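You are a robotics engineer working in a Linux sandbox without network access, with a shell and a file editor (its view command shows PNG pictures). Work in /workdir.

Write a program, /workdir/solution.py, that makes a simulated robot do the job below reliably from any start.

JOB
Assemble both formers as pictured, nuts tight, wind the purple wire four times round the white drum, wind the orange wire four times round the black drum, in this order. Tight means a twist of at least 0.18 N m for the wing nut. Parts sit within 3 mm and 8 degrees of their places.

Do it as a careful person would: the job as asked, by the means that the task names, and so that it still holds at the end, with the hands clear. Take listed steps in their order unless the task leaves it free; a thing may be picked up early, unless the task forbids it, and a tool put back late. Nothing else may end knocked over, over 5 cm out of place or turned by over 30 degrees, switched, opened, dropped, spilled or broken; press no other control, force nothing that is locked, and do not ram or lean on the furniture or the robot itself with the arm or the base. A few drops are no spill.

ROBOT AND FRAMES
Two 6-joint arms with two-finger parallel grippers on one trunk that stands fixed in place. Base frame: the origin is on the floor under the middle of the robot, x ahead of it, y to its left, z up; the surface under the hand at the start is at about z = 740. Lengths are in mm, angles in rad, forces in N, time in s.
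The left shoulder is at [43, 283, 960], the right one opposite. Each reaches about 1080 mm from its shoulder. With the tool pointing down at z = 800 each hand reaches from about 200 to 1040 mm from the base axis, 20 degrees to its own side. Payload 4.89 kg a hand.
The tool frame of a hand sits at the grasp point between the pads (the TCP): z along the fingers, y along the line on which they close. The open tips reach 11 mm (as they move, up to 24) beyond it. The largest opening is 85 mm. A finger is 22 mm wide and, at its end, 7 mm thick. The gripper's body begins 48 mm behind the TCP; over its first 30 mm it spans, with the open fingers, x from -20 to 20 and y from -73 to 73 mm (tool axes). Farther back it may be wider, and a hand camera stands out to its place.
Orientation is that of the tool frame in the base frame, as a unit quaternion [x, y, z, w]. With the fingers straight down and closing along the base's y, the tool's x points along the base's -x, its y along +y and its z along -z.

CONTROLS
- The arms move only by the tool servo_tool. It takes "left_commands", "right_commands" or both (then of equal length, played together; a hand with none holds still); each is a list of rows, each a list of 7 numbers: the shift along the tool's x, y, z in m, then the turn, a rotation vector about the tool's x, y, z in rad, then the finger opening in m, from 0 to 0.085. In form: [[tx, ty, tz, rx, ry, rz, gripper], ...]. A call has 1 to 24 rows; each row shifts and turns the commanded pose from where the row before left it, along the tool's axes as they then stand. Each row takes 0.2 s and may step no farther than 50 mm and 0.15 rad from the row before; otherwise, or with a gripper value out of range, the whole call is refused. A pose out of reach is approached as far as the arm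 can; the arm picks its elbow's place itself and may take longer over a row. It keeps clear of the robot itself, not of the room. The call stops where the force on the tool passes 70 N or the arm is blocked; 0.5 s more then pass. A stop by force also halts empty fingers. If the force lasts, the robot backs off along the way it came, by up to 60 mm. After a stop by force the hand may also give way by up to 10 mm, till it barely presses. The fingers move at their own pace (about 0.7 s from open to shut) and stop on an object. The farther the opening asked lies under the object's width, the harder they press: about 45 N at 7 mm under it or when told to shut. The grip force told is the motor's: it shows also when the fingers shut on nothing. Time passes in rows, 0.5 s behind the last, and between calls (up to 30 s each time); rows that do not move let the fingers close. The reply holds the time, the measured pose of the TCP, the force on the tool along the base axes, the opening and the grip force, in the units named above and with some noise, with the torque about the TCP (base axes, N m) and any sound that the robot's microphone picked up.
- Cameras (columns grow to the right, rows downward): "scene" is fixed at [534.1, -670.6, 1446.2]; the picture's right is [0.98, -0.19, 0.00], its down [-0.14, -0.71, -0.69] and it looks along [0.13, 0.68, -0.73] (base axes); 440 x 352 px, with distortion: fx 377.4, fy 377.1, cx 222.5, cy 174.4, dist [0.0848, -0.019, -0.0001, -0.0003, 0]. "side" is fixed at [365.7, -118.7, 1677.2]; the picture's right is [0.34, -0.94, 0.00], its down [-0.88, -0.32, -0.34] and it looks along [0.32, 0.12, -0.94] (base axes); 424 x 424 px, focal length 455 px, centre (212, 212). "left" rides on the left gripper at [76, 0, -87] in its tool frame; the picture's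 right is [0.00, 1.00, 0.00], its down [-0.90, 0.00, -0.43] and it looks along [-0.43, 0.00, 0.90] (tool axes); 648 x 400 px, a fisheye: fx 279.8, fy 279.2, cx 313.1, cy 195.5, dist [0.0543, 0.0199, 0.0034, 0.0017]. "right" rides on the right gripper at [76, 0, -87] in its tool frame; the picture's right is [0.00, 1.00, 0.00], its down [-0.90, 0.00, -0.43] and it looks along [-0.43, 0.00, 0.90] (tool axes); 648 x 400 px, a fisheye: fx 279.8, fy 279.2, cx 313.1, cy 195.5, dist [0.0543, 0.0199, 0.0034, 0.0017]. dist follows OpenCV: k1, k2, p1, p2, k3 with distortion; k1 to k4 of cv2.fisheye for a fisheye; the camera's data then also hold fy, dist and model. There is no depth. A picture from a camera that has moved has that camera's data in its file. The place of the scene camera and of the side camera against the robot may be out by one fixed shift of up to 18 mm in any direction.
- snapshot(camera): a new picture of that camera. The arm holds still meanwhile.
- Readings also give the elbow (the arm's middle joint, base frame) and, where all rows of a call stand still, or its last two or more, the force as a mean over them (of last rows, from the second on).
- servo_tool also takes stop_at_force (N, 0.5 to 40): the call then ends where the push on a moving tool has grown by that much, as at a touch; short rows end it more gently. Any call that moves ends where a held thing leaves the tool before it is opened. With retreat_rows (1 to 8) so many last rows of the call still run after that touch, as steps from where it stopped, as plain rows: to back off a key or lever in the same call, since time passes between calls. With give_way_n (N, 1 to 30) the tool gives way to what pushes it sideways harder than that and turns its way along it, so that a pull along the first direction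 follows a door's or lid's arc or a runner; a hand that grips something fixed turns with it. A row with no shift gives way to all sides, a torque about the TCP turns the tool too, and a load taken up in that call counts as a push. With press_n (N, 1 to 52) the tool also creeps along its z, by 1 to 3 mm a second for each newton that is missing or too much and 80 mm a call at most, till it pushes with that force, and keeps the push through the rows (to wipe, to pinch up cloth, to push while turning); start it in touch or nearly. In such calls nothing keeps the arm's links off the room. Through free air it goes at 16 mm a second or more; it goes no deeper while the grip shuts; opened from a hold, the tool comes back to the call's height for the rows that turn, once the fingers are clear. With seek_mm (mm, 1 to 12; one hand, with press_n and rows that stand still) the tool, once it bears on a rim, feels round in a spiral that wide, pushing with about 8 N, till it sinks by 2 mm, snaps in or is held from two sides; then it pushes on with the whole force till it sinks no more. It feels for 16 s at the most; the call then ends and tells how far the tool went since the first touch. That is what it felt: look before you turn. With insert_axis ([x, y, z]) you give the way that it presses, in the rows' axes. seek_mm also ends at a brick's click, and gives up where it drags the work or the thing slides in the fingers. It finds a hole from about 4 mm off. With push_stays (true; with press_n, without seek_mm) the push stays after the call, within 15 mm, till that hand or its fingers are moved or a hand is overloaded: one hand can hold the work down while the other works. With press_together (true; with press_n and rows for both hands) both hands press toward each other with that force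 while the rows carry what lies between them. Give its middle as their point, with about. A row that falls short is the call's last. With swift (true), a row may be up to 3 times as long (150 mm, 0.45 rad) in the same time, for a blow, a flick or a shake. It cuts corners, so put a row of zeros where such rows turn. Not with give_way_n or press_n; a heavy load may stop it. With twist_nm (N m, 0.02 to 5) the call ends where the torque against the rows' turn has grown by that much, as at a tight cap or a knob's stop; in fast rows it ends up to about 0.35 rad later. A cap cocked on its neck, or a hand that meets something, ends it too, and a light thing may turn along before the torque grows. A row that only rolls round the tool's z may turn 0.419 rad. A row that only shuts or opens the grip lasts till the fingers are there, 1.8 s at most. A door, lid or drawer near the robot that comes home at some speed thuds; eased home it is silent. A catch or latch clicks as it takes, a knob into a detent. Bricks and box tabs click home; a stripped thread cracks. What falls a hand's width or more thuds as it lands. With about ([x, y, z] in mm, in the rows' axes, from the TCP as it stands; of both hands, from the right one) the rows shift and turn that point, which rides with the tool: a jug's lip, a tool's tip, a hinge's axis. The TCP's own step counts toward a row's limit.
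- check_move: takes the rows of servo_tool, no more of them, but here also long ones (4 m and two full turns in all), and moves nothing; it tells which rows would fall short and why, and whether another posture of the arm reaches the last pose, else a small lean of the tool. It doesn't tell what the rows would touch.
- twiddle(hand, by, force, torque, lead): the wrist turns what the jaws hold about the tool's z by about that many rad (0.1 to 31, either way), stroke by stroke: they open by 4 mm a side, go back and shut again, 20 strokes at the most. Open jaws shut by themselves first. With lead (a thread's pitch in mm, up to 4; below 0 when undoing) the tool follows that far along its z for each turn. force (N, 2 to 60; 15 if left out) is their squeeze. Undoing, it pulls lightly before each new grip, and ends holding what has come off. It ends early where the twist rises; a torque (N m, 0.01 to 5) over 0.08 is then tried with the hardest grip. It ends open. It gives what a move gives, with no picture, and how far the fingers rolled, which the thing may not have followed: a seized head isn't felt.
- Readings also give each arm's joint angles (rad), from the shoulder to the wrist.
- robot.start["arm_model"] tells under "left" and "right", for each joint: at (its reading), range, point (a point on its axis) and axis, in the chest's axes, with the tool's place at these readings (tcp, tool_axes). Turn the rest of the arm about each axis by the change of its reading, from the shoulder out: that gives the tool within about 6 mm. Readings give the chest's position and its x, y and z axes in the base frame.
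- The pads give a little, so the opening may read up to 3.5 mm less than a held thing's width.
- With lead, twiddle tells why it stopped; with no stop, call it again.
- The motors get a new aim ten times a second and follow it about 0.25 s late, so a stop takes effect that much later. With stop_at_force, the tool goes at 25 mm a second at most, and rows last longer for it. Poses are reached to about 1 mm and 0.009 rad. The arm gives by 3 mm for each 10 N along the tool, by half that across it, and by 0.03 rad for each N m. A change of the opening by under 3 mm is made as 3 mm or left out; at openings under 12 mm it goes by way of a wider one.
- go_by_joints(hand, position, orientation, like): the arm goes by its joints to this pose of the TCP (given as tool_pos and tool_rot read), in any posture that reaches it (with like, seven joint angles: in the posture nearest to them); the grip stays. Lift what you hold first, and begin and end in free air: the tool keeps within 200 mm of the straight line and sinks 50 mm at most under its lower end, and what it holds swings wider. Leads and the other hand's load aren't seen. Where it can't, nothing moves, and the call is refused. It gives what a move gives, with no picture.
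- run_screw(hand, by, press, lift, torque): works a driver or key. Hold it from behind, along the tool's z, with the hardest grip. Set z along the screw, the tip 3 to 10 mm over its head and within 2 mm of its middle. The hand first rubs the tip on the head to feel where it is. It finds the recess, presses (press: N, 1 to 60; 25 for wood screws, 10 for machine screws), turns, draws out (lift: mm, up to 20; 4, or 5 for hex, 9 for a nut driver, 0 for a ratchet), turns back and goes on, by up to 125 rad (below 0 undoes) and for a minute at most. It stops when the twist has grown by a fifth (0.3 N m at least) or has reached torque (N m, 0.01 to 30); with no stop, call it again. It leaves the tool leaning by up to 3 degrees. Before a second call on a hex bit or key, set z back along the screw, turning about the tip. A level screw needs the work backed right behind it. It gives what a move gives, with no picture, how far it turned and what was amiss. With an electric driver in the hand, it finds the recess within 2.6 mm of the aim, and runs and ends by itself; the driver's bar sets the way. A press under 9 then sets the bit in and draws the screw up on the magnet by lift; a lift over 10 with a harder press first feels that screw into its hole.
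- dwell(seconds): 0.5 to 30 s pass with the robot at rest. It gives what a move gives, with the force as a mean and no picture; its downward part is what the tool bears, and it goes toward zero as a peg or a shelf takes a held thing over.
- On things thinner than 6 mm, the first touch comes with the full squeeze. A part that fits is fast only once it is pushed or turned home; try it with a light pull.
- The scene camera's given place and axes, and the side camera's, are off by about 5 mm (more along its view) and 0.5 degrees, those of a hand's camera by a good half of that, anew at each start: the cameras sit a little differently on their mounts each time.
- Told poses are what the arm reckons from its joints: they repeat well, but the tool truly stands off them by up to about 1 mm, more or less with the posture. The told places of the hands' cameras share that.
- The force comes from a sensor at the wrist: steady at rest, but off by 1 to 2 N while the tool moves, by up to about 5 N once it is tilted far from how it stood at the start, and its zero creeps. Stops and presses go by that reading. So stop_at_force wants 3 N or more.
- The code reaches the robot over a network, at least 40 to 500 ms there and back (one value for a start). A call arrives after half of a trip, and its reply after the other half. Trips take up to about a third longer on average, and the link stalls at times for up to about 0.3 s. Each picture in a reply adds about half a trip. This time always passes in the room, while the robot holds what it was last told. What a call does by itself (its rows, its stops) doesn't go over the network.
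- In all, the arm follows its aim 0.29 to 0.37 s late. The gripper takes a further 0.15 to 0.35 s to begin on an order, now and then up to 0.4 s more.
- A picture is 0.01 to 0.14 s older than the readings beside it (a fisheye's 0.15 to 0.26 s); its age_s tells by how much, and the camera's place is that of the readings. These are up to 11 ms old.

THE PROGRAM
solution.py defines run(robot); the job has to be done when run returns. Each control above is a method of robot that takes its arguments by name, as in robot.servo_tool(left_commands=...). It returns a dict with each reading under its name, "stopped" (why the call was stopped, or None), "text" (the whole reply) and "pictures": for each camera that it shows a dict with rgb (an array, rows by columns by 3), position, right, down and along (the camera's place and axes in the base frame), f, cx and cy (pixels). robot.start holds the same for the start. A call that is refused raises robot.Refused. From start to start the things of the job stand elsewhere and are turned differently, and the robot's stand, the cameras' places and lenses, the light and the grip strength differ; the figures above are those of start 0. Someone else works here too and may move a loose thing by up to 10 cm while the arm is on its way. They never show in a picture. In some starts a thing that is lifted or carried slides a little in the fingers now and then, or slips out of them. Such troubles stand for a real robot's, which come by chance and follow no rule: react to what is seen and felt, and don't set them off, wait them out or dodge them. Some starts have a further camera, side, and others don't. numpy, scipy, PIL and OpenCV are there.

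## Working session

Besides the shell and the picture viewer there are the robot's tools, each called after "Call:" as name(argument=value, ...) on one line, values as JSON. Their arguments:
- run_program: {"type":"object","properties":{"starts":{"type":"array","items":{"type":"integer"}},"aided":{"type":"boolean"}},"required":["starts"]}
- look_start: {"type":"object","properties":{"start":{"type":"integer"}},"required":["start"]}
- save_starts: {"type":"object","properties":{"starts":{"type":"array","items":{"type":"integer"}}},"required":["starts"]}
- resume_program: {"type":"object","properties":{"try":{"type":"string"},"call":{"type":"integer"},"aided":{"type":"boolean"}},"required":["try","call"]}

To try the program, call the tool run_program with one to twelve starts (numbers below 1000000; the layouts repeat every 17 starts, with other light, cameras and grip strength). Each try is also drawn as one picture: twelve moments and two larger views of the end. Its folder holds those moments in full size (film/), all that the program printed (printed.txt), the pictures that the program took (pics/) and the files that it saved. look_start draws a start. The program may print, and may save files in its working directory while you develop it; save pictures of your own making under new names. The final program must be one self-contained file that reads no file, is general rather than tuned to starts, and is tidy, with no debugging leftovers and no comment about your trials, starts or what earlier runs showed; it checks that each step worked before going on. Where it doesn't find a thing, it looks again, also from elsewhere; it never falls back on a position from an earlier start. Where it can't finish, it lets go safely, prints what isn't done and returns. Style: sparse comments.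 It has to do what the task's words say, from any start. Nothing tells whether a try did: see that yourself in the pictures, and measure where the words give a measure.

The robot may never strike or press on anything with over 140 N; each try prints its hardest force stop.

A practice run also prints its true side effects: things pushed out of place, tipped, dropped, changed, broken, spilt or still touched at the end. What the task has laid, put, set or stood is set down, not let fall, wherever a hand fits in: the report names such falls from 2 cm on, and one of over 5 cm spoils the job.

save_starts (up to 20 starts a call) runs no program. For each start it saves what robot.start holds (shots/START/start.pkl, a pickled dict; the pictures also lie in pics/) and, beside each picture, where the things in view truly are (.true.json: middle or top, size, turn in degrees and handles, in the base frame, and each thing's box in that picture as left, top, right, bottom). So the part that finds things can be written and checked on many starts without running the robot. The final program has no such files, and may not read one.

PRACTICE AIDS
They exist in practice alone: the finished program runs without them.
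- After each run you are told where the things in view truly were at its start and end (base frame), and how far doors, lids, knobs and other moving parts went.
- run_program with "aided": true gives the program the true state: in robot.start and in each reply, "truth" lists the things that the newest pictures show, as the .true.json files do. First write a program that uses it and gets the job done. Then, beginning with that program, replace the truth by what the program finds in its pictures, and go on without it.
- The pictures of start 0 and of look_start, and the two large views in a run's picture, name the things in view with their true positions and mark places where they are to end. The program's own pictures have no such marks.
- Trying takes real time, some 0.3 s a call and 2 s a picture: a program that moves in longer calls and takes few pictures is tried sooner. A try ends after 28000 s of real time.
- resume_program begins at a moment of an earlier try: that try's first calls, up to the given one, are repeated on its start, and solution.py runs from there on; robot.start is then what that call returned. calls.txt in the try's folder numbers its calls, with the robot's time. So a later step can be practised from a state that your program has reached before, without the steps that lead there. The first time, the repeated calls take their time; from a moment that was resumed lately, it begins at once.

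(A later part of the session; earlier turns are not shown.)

View /workdir/v/m_right.png

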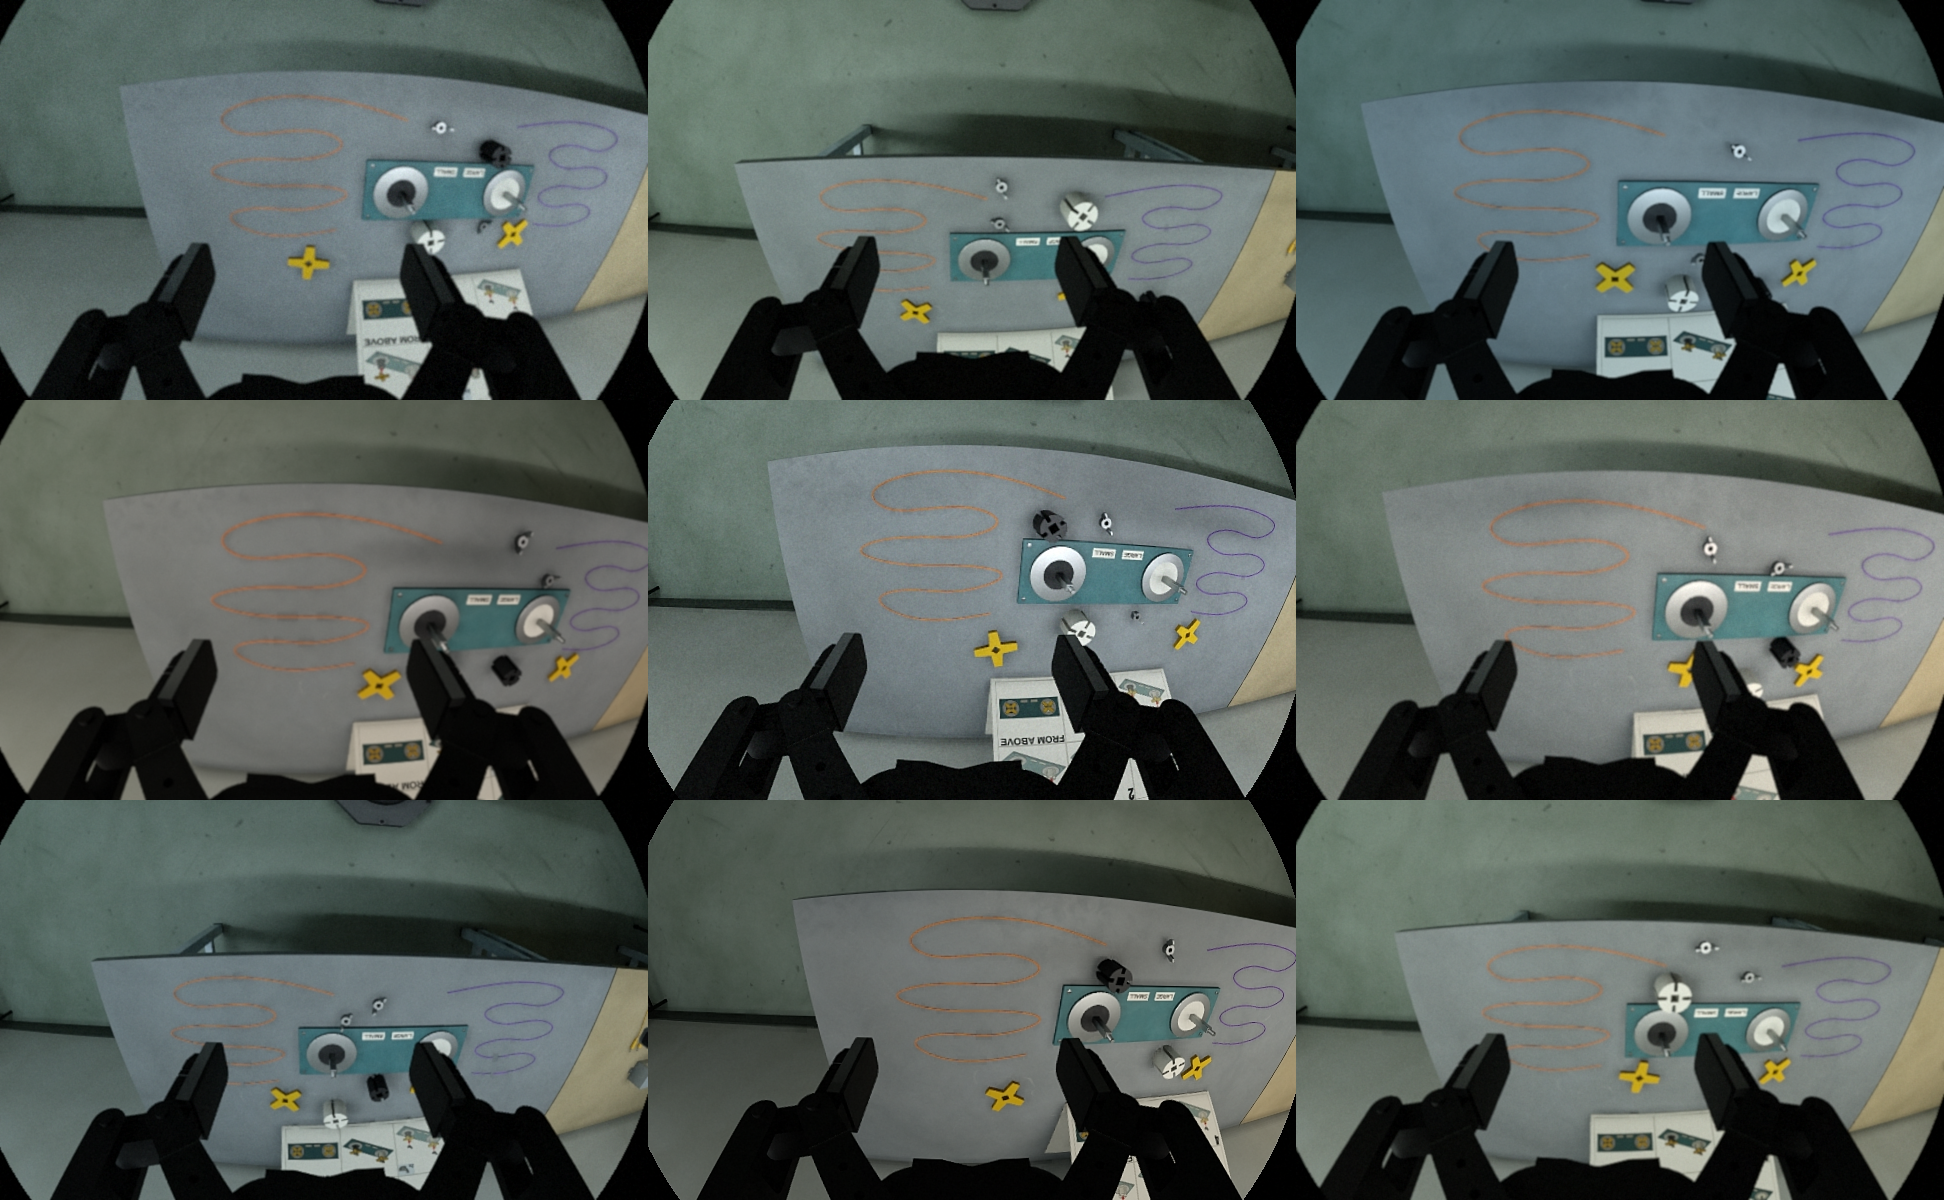

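View /workdir/v/m_side.png

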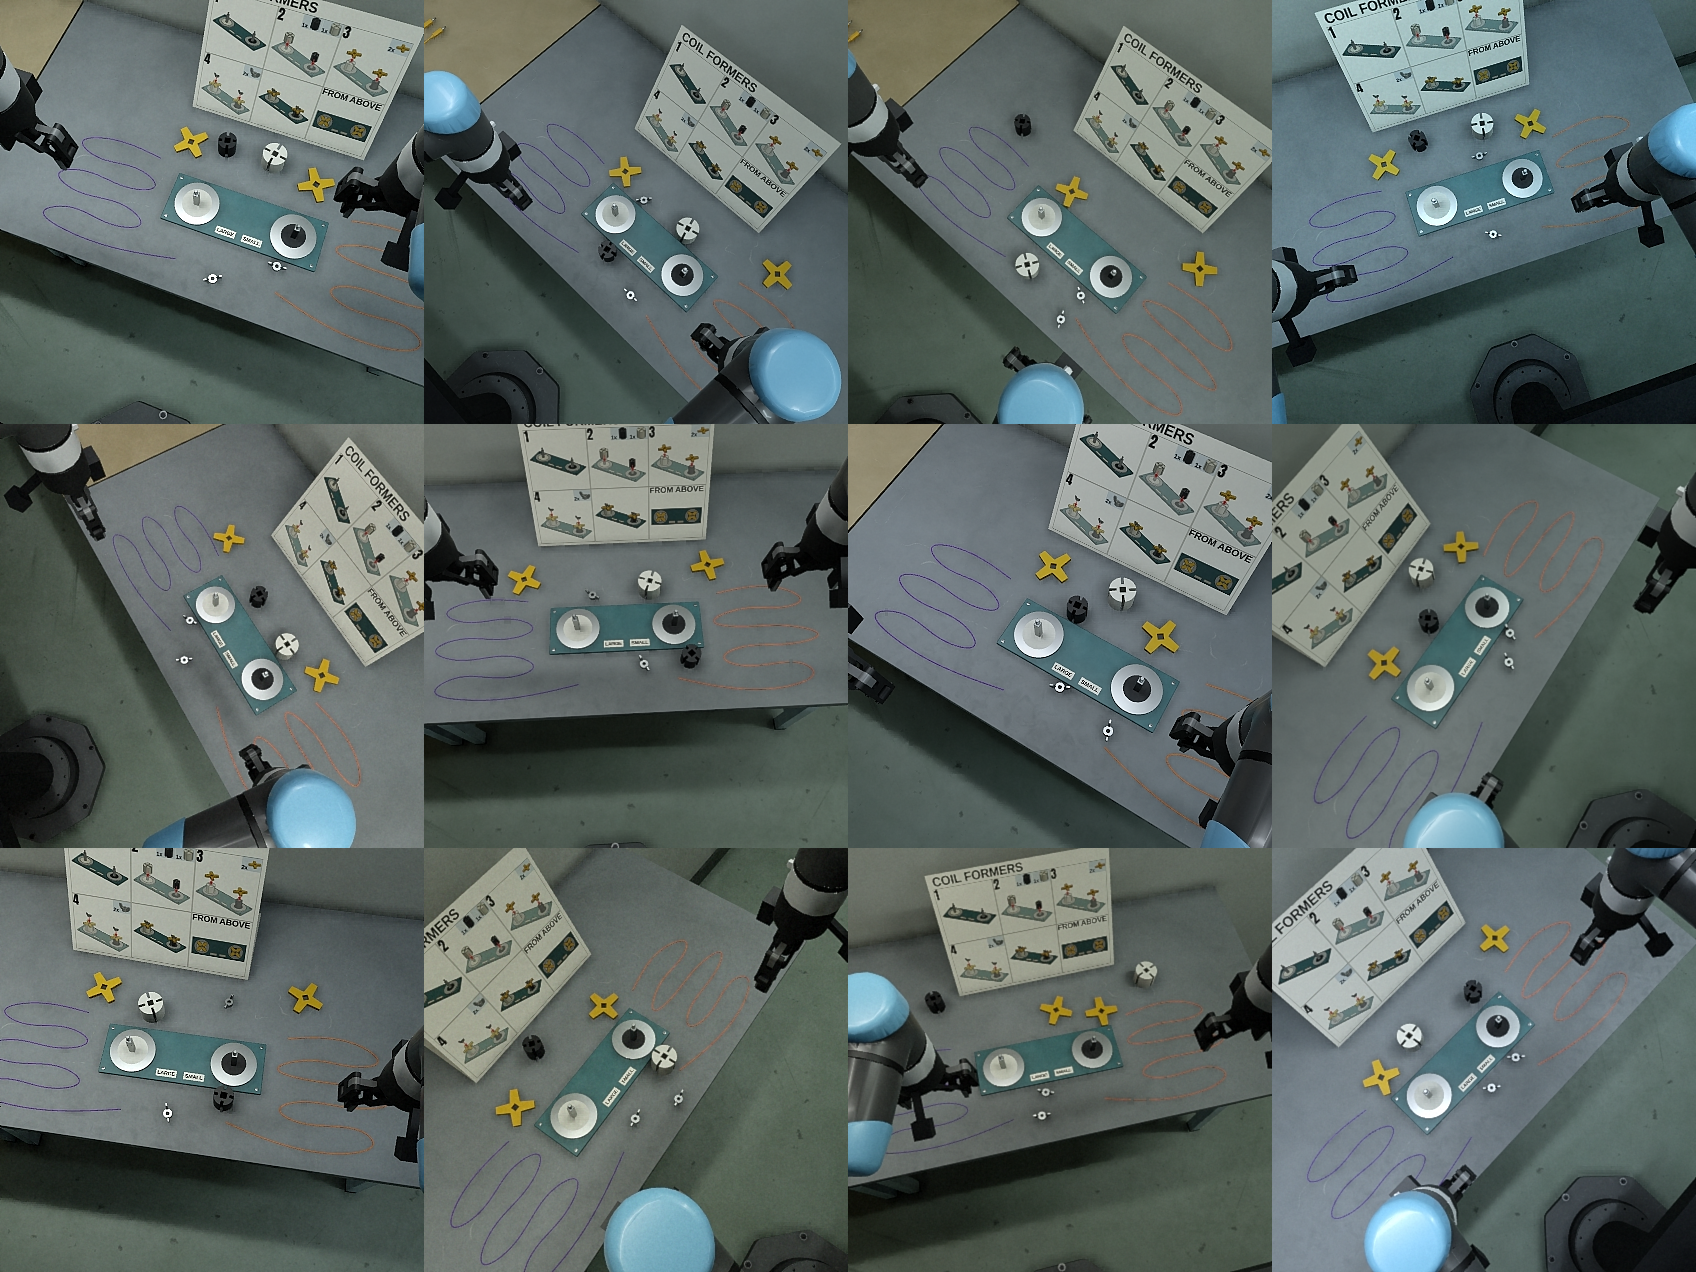

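```bash
cd /workdir; cat > lib0.py <<'EOF'
import numpy as np, cv2, pickle, json
from scipy.spatial.transform import Rotation as Rot

def down(yaw=0.0):
    return Rot.from_euler('z', yaw).as_matrix() @ np.diag([-1.0, 1.0, -1.0])

class Bot:
    def __init__(s, robot):
        s.r = robot; s.last = robot.start
        s.p = {h: np.array(robot.start[h+'_tool_pos'], float) for h in ('left','right')}
        s.R = {h: Rot.from_quat(robot.start[h+'_tool_rot']).as_matrix() for h in ('left','right')}
        s.g = {h: min(85., robot.start[h+'_finger_gap']) for h in ('left','right')}
    def rows(s, h, p, R, g=None, step=45., turn=0.14):
        p0, R0 = s.p[h], s.R[h]
        g = s.g[h] if g is None else g
        rv = Rot.from_matrix(R0.T @ R).as_rotvec()
        n = int(max(1, np.ceil(np.linalg.norm(p-p0)/step), np.ceil(np.linalg.norm(rv)/turn)))
        out = []; Rc = R0
        for i in range(n):
            out.append(list(Rc.T @ (p-p0)/n/1000) + list(rv/n) + [g/1000])
            Rc = Rc @ Rot.from_rotvec(rv/n).as_matrix()
        return out
    def go(s, h, p=None, R=None, g=None, step=45., turn=0.14, **kw):
        p = s.p[h] if p is None else np.array(p, float); R = s.R[h] if R is None else R
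        rows = s.rows(h, p, R, g, step, turn)
        for i in range(0, len(rows), 24):
            s.last = s.r.servo_tool(**{h+'_commands': rows[i:i+24]}, **kw)
            if s.last['stopped']: print('stopped', s.last['stopped']); break
        s.p[h], s.R[h] = p, R
        if g is not None: s.g[h] = g
        if s.last['stopped']: s.sync(h)
        return s.last
    def sync(s, h):
        s.p[h] = np.array(s.last[h+'_tool_pos'], float)
        s.R[h] = Rot.from_quat(s.last[h+'_tool_rot']).as_matrix()
EOF
cat lib0.py > solution.py; cat >> solution.py <<'EOF'

def run(robot):
    b = Bot(robot)
    def snap(h, name):
        r = robot.snapshot(camera=h)
        print(name, r[h+'_tool_pos'], list(r['pictures']))
    # card
    Rc = Rot.from_euler('y', -0.35).as_matrix() @ down(np.pi)
    print(robot.check_move(left_commands=[[0,0,0,0,0,-3.14,0.085]])['text'])
    print(robot.check_move(left_commands=[[0,0,0,0,0,3.14,0.085]])['text'])
    print(robot.check_move(right_commands=[[0,0,0,0,0,-3.14,0.085]])['text'])
    print(robot.check_move(right_commands=[[0,0,0,0,0,3.14,0.085]])['text'])
    r = b.go('left', [700, 55, 900], down(0))
    print(r['text']); print(list(r.keys())); print(list(r['pictures']))
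    b.go('left', [690, 55, 860], down(0)); snap('left', 'post')
    b.go('left', [660, 55, 830], down(0)); snap('left', 'post')
    b.go('left', [660, 55, 860], down(0))
    b.go('left', [800, 55, 860], down(0)); snap('left', 'parts')
    b.go('left', [830, -40, 830], down(0)); snap('left', 'parts')
    b.go('left', [830, 103, 830], down(0)); 
    b.go('left', [830, 103, 790], down(0)); snap('left', 'star')
    b.go('left', [830, 103, 900], down(0))
    Rc = Rot.from_euler('y', -0.45).as_matrix() @ down(0)
    b.go('left', [900, 0, 950], Rc); snap('left', 'card')
    b.go('left', [900, -120, 950], Rc); snap('left', 'card')
    b.go('left', [900, -120, 900], Rc); snap('left', 'card')
    b.go('left', [900, 0, 900], Rc); snap('left', 'card')
    b.go('left', [700, 0, 900], down(0))
    b.go('left', [545, -55, 860], down(0))
    b.go('left', [545, -55, 790], down(0)); snap('left', 'nut')
    b.go('left', [573, 35, 790], down(0)); snap('left', 'wire')
    b.go('left', [573, 155, 860], down(0))
    b.go('left', [770, 175, 860], down(0))
    b.go('left', [770, 175, 790], down(0)); snap('left', 'wire')
    b.go('left', [600, 200, 900], down(0))
    b.go('right', [660, -150, 860], down(0)); snap('right', 'post')
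    b.go('right', [640, -150, 820], down(0)); snap('right', 'post')
    b.go('right', [640, -150, 900], down(0))
EOF
```

```text
(no output)
```

Call:
run_program(starts=[0], aided=true)

```text
start 0: the program crashed; ended at 4 s after 7 calls; force stops 0; side effects: none; picture: runs/002_start0/film.png
truly, at the start (base frame, mm): white drum middle [861.0, -91.0, 762.0], turned 79.0 degrees; keeper star middle [843.0, 103.0, 744.0], turned -88.0 degrees; black drum middle [856.0, 19.0, 762.0], turned -75.0 degrees; keeper star middle [838.0, -199.0, 744.0], turned 164.0 degrees; wing nut middle [629.0, -172.0, 750.0], turned 90.0 degrees; wing nut middle [558.0, -55.0, 750.0], turned 122.0 degrees; purple wire middle [659.0, 235.0, 741.0]; orange wire middle [662.0, -383.0, 741.0]
truly, at the end (base frame, mm): white drum middle [861.0, -91.0, 762.0], turned 79.0 degrees; keeper star middle [843.0, 103.0, 744.0], turned -88.0 degrees; black drum middle [856.0, 19.0, 762.0], turned -75.0 degrees; keeper star middle [838.0, -199.0, 744.0], turned 164.0 degrees; wing nut middle [629.0, -172.0, 750.0], turned 90.0 degrees; wing nut middle [558.0, -55.0, 750.0], turned 122.0 degrees; purple wire middle [659.0, 235.0, 741.0]; orange wire middle [662.0, -383.0, 741.0]; former leaflet middle [1032.0, -75.0, 873.0], turned -90.0 degrees
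left hand would fall short: row 1 (row 1: joint 6 at its end (1 is at the shoulder); short by 2.0 mm and 0.192 rad; another posture of the arm reaches the last pose)
every row is in reach
every row is in reach
right hand would fall short: row 1 (row 1: joint 6 at its end (1 is at the shoulder); short by 2.0 mm and 0.105 rad; another posture of the arm reaches the last pose)
time_s: 3.0
left_tool_pos: [700.4, 54.4, 900.5]
left_tool_rot: [0.0, 1.0, 0.001, -0.001]
left_force: [1.0, 0.6, 0.7]
left_ft_torque: [-0.07, 0.13, 0.02]
left_finger_gap: 85.2
left_finger_force: 0.1
left_joint angles: [0.335, 0.668, 0.0, 1.297, 1.963, 1.573, 0.335]
left_elbow: [307.0, 326.0, 1292.9]
right_tool_pos: [638.8, -266.8, 1110.0]
right_tool_rot: [0.0, 1.0, 0.0, 0.0]
right_force: [0.0, -0.3, 0.0]
right_ft_torque: [0.03, 0.0, 0.0]
right_finger_gap: 85.2
right_finger_force: 0.1
right_joint angles: [0.033, 0.22, 0.0, 1.408, 1.628, 1.571, 0.035]
right_elbow: [152.0, -410.1, 1375.0]
left joints allow a turn about the tool's z of: [3.316, -2.618]
chest position: [0.1, -0.1, 960.1]
chest axes: [[1.0, -0.0001, 0.0], [0.0001, 1.0, 0.0001], [0.0, -0.0001, 1.0]]
['stopped', 'text', 'time_s', 'left_tool_pos', 'left_tool_rot', 'left_force', 'left_ft_torque', 'left_finger_gap', 'left_finger_force', 'left_joint angles', 'left_elbow', 'right_tool_pos', 'right_tool_rot', 'right_force', 'right_ft_torque', 'right_finger_gap', 'right_finger_force', 'right_joint angles', 'right_elbow', "left joints allow a turn about the tool's z of", 'chest position', 'chest axes', 'truth', 'pictures']
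[]
Traceback (most recent call last):
  File "solution.py", line 50, in run
    b.go('left', [690, 55, 860], down(0)); snap('left', 'post')
                                           ~~~~^^^^^^^^^^^^^^^^
  File "solution.py", line 41, in snap
    print(name, r[h+'_tool_pos'], list(r['pictures']))
                ~^^^^^^^^^^^^^^^
KeyError: 'left_tool_pos'
```

```bash
cd /workdir; sed -i "s/print(name, r\[h+'_tool_pos'\], list(r\['pictures'\]))/print(name, list(r), list(r['pictures']), r['text'])/" solution.py; ls -R runs | head -40; cat runs/002_start0/calls.txt
```

```text
runs:
002_start0

runs/002_start0:
calls.txt
film
film.png
pics
printed.txt
solution.py

runs/002_start0/film:
00_0s.png
01_0s.png
02_0s.png
03_0s.png
04_0s.png
05_0s.png
06_4s.png
07_4s.png
08_4s.png
09_4s.png
10_4s.png
11_4s.png

runs/002_start0/pics:
000_left.json
000_left.png
000_right.json
000_right.png
000_scene.json
000_scene.png
000_side.json
000_side.png
007_left.json
007_left.png
1 0.2 s check_move
2 0.3 s check_move
3 0.5 s check_move
4 0.7 s check_move
5 3.0 s servo_tool
6 4.1 s servo_tool
7 4.2 s snapshot
```

Call:
run_program(starts=[0], aided=true)

```text
start 0: the program ran to its end; ended at 41 s after 42 calls; force stops 0; side effects: none; picture: runs/003_start0/film.png
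truly, at the start (base frame, mm): white drum middle [861.0, -91.0, 762.0], turned 79.0 degrees; keeper star middle [843.0, 103.0, 744.0], turned -88.0 degrees; black drum middle [856.0, 19.0, 762.0], turned -75.0 degrees; keeper star middle [838.0, -199.0, 744.0], turned 164.0 degrees; wing nut middle [629.0, -172.0, 750.0], turned 90.0 degrees; wing nut middle [558.0, -55.0, 750.0], turned 122.0 degrees; purple wire middle [659.0, 235.0, 741.0]; orange wire middle [662.0, -383.0, 741.0]
truly, at the end (base frame, mm): white drum middle [861.0, -91.0, 762.0], turned 79.0 degrees; keeper star middle [843.0, 103.0, 744.0], turned -88.0 degrees; black drum middle [856.0, 19.0, 762.0], turned -75.0 degrees; keeper star middle [838.0, -199.0, 744.0], turned 164.0 degrees; wing nut middle [629.0, -172.0, 750.0], turned 90.0 degrees; wing nut middle [558.0, -55.0, 750.0], turned 122.0 degrees; purple wire middle [659.0, 235.0, 741.0]; orange wire middle [662.0, -383.0, 741.0]; former leaflet middle [1032.0, -75.0, 873.0], turned -90.0 degrees
s at the shoulder); short by 2.0 mm and 0.192 rad; another posture of the arm reaches the last pose)
every row is in reach
every row is in reach
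right hand would fall short: row 1 (row 1: joint 6 at its end (1 is at the shoulder); short by 2.0 mm and 0.105 rad; another posture of the arm reaches the last pose)
time_s: 2.9
left_tool_pos: [699.8, 54.4, 900.3]
left_tool_rot: [0.0, 1.0, 0.001, -0.001]
left_force: [1.0, 1.1, -0.3]
left_ft_torque: [-0.15, 0.13, 0.03]
left_finger_gap: 85.2
left_finger_force: 0.1
left_joint angles: [0.337, 0.668, 0.0, 1.299, 1.965, 1.573, 0.335]
left_elbow: [306.0, 326.0, 1293.9]
right_tool_pos: [638.9, -267.0, 1110.1]
right_tool_rot: [0.0, 1.0, 0.0, 0.0]
right_force: [-0.1, -0.6, -0.2]
right_ft_torque: [0.1, -0.01, 0.0]
right_finger_gap: 85.2
right_finger_force: 0.1
right_joint angles: [0.033, 0.22, 0.0, 1.41, 1.628, 1.571, 0.035]
right_elbow: [152.0, -410.1, 1375.0]
left joints allow a turn about the tool's z of: [3.316, -2.618]
chest position: [0.2, -0.1, 960.1]
chest axes: [[1.0, -0.0001, -0.0001], [0.0001, 1.0, 0.0001], [0.0001, -0.0001, 1.0]]
['stopped', 'text', 'time_s', 'left_tool_pos', 'left_tool_rot', 'left_force', 'left_ft_torque', 'left_finger_gap', 'left_finger_force', 'left_joint angles', 'left_elbow', 'right_tool_pos', 'right_tool_rot', 'right_force', 'right_ft_torque', 'right_finger_gap', 'right_finger_force', 'right_joint angles', 'right_elbow', "left joints allow a turn about the tool's z of", 'chest position', 'chest axes', 'truth', 'pictures']
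[]
post ['stopped', 'text', 'taken', 'truth', 'pictures'] ['left'] taken
post ['stopped', 'text', 'taken', 'truth', 'pictures'] ['left'] taken
parts ['stopped', 'text', 'taken', 'truth', 'pictures'] ['left'] taken
parts ['stopped', 'text', 'taken', 'truth', 'pictures'] ['left'] taken
star ['stopped', 'text', 'taken', 'truth', 'pictures'] ['left'] taken
card ['stopped', 'text', 'taken', 'truth', 'pictures'] ['left'] taken
card ['stopped', 'text', 'taken', 'truth', 'pictures'] ['left'] taken
card ['stopped', 'text', 'taken', 'truth', 'pictures'] ['left'] taken
card ['stopped', 'text', 'taken', 'truth', 'pictures'] ['left'] taken
nut ['stopped', 'text', 'taken', 'truth', 'pictures'] ['left'] taken
wire ['stopped', 'text', 'taken', 'truth', 'pictures'] ['left'] taken
wire ['stopped', 'text', 'taken', 'truth', 'pictures'] ['left'] taken
post ['stopped', 'text', 'taken', 'truth', 'pictures'] ['right'] taken
post ['stopped', 'text', 'taken', 'truth', 'pictures'] ['right'] taken
```

```bash
cd /workdir; ls runs/003_start0/pics; cat > mos.py <<'EOF'
import sys, cv2, numpy as np
def mosaic(files, out, cols=3, scale=1.0):
    ims=[]
    for f in files:
        im=cv2.imread(f); im=cv2.resize(im,None,fx=scale,fy=scale,interpolation=cv2.INTER_CUBIC)
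        cv2.putText(im,f.split('/')[-1][:-4],(4,16),0,0.5,(0,255,255),1); ims.append(im)
    H=max(i.shape[0] for i in ims); W=max(i.shape[1] for i in ims)
    ims=[cv2.copyMakeBorder(i,0,H-i.shape[0],0,W-i.shape[1],0) for i in ims]
    while len(ims)%cols: ims.append(np.zeros_like(ims[0]))
    cv2.imwrite(out,np.vstack([np.hstack(ims[i:i+cols]) for i in range(0,len(ims),cols)]))
if __name__=='__main__':
    mosaic(sys.argv[4:],sys.argv[1],int(sys.argv[2]),float(sys.argv[3]))
EOF
F=($(ls runs/003_start0/pics/*.png | grep -v 000_)); python3 mos.py v/a.png 2 1.5 ${F[@]:0:5} ${F[9]}; python3 mos.py v/b.png 2 1.5 ${F[@]:5:4}; python3 mos.py v/c.png 2 1.5 ${F[@]:10:4}
```

```text
000_left.json
000_left.png
000_right.json
000_right.png
000_scene.json
000_scene.png
000_side.json
000_side.png
007_left.json
007_left.png
010_left.json
010_left.png
013_left.json
013_left.png
015_left.json
015_left.png
019_left.json
019_left.png
022_left.json
022_left.png
025_left.json
025_left.png
027_left.json
027_left.png
030_left.json
030_left.png
035_left.json
035_left.png
037_left.json
037_left.png
042_left.json
042_left.png
046_right.json
046_right.png
048_right.json
048_right.png
```

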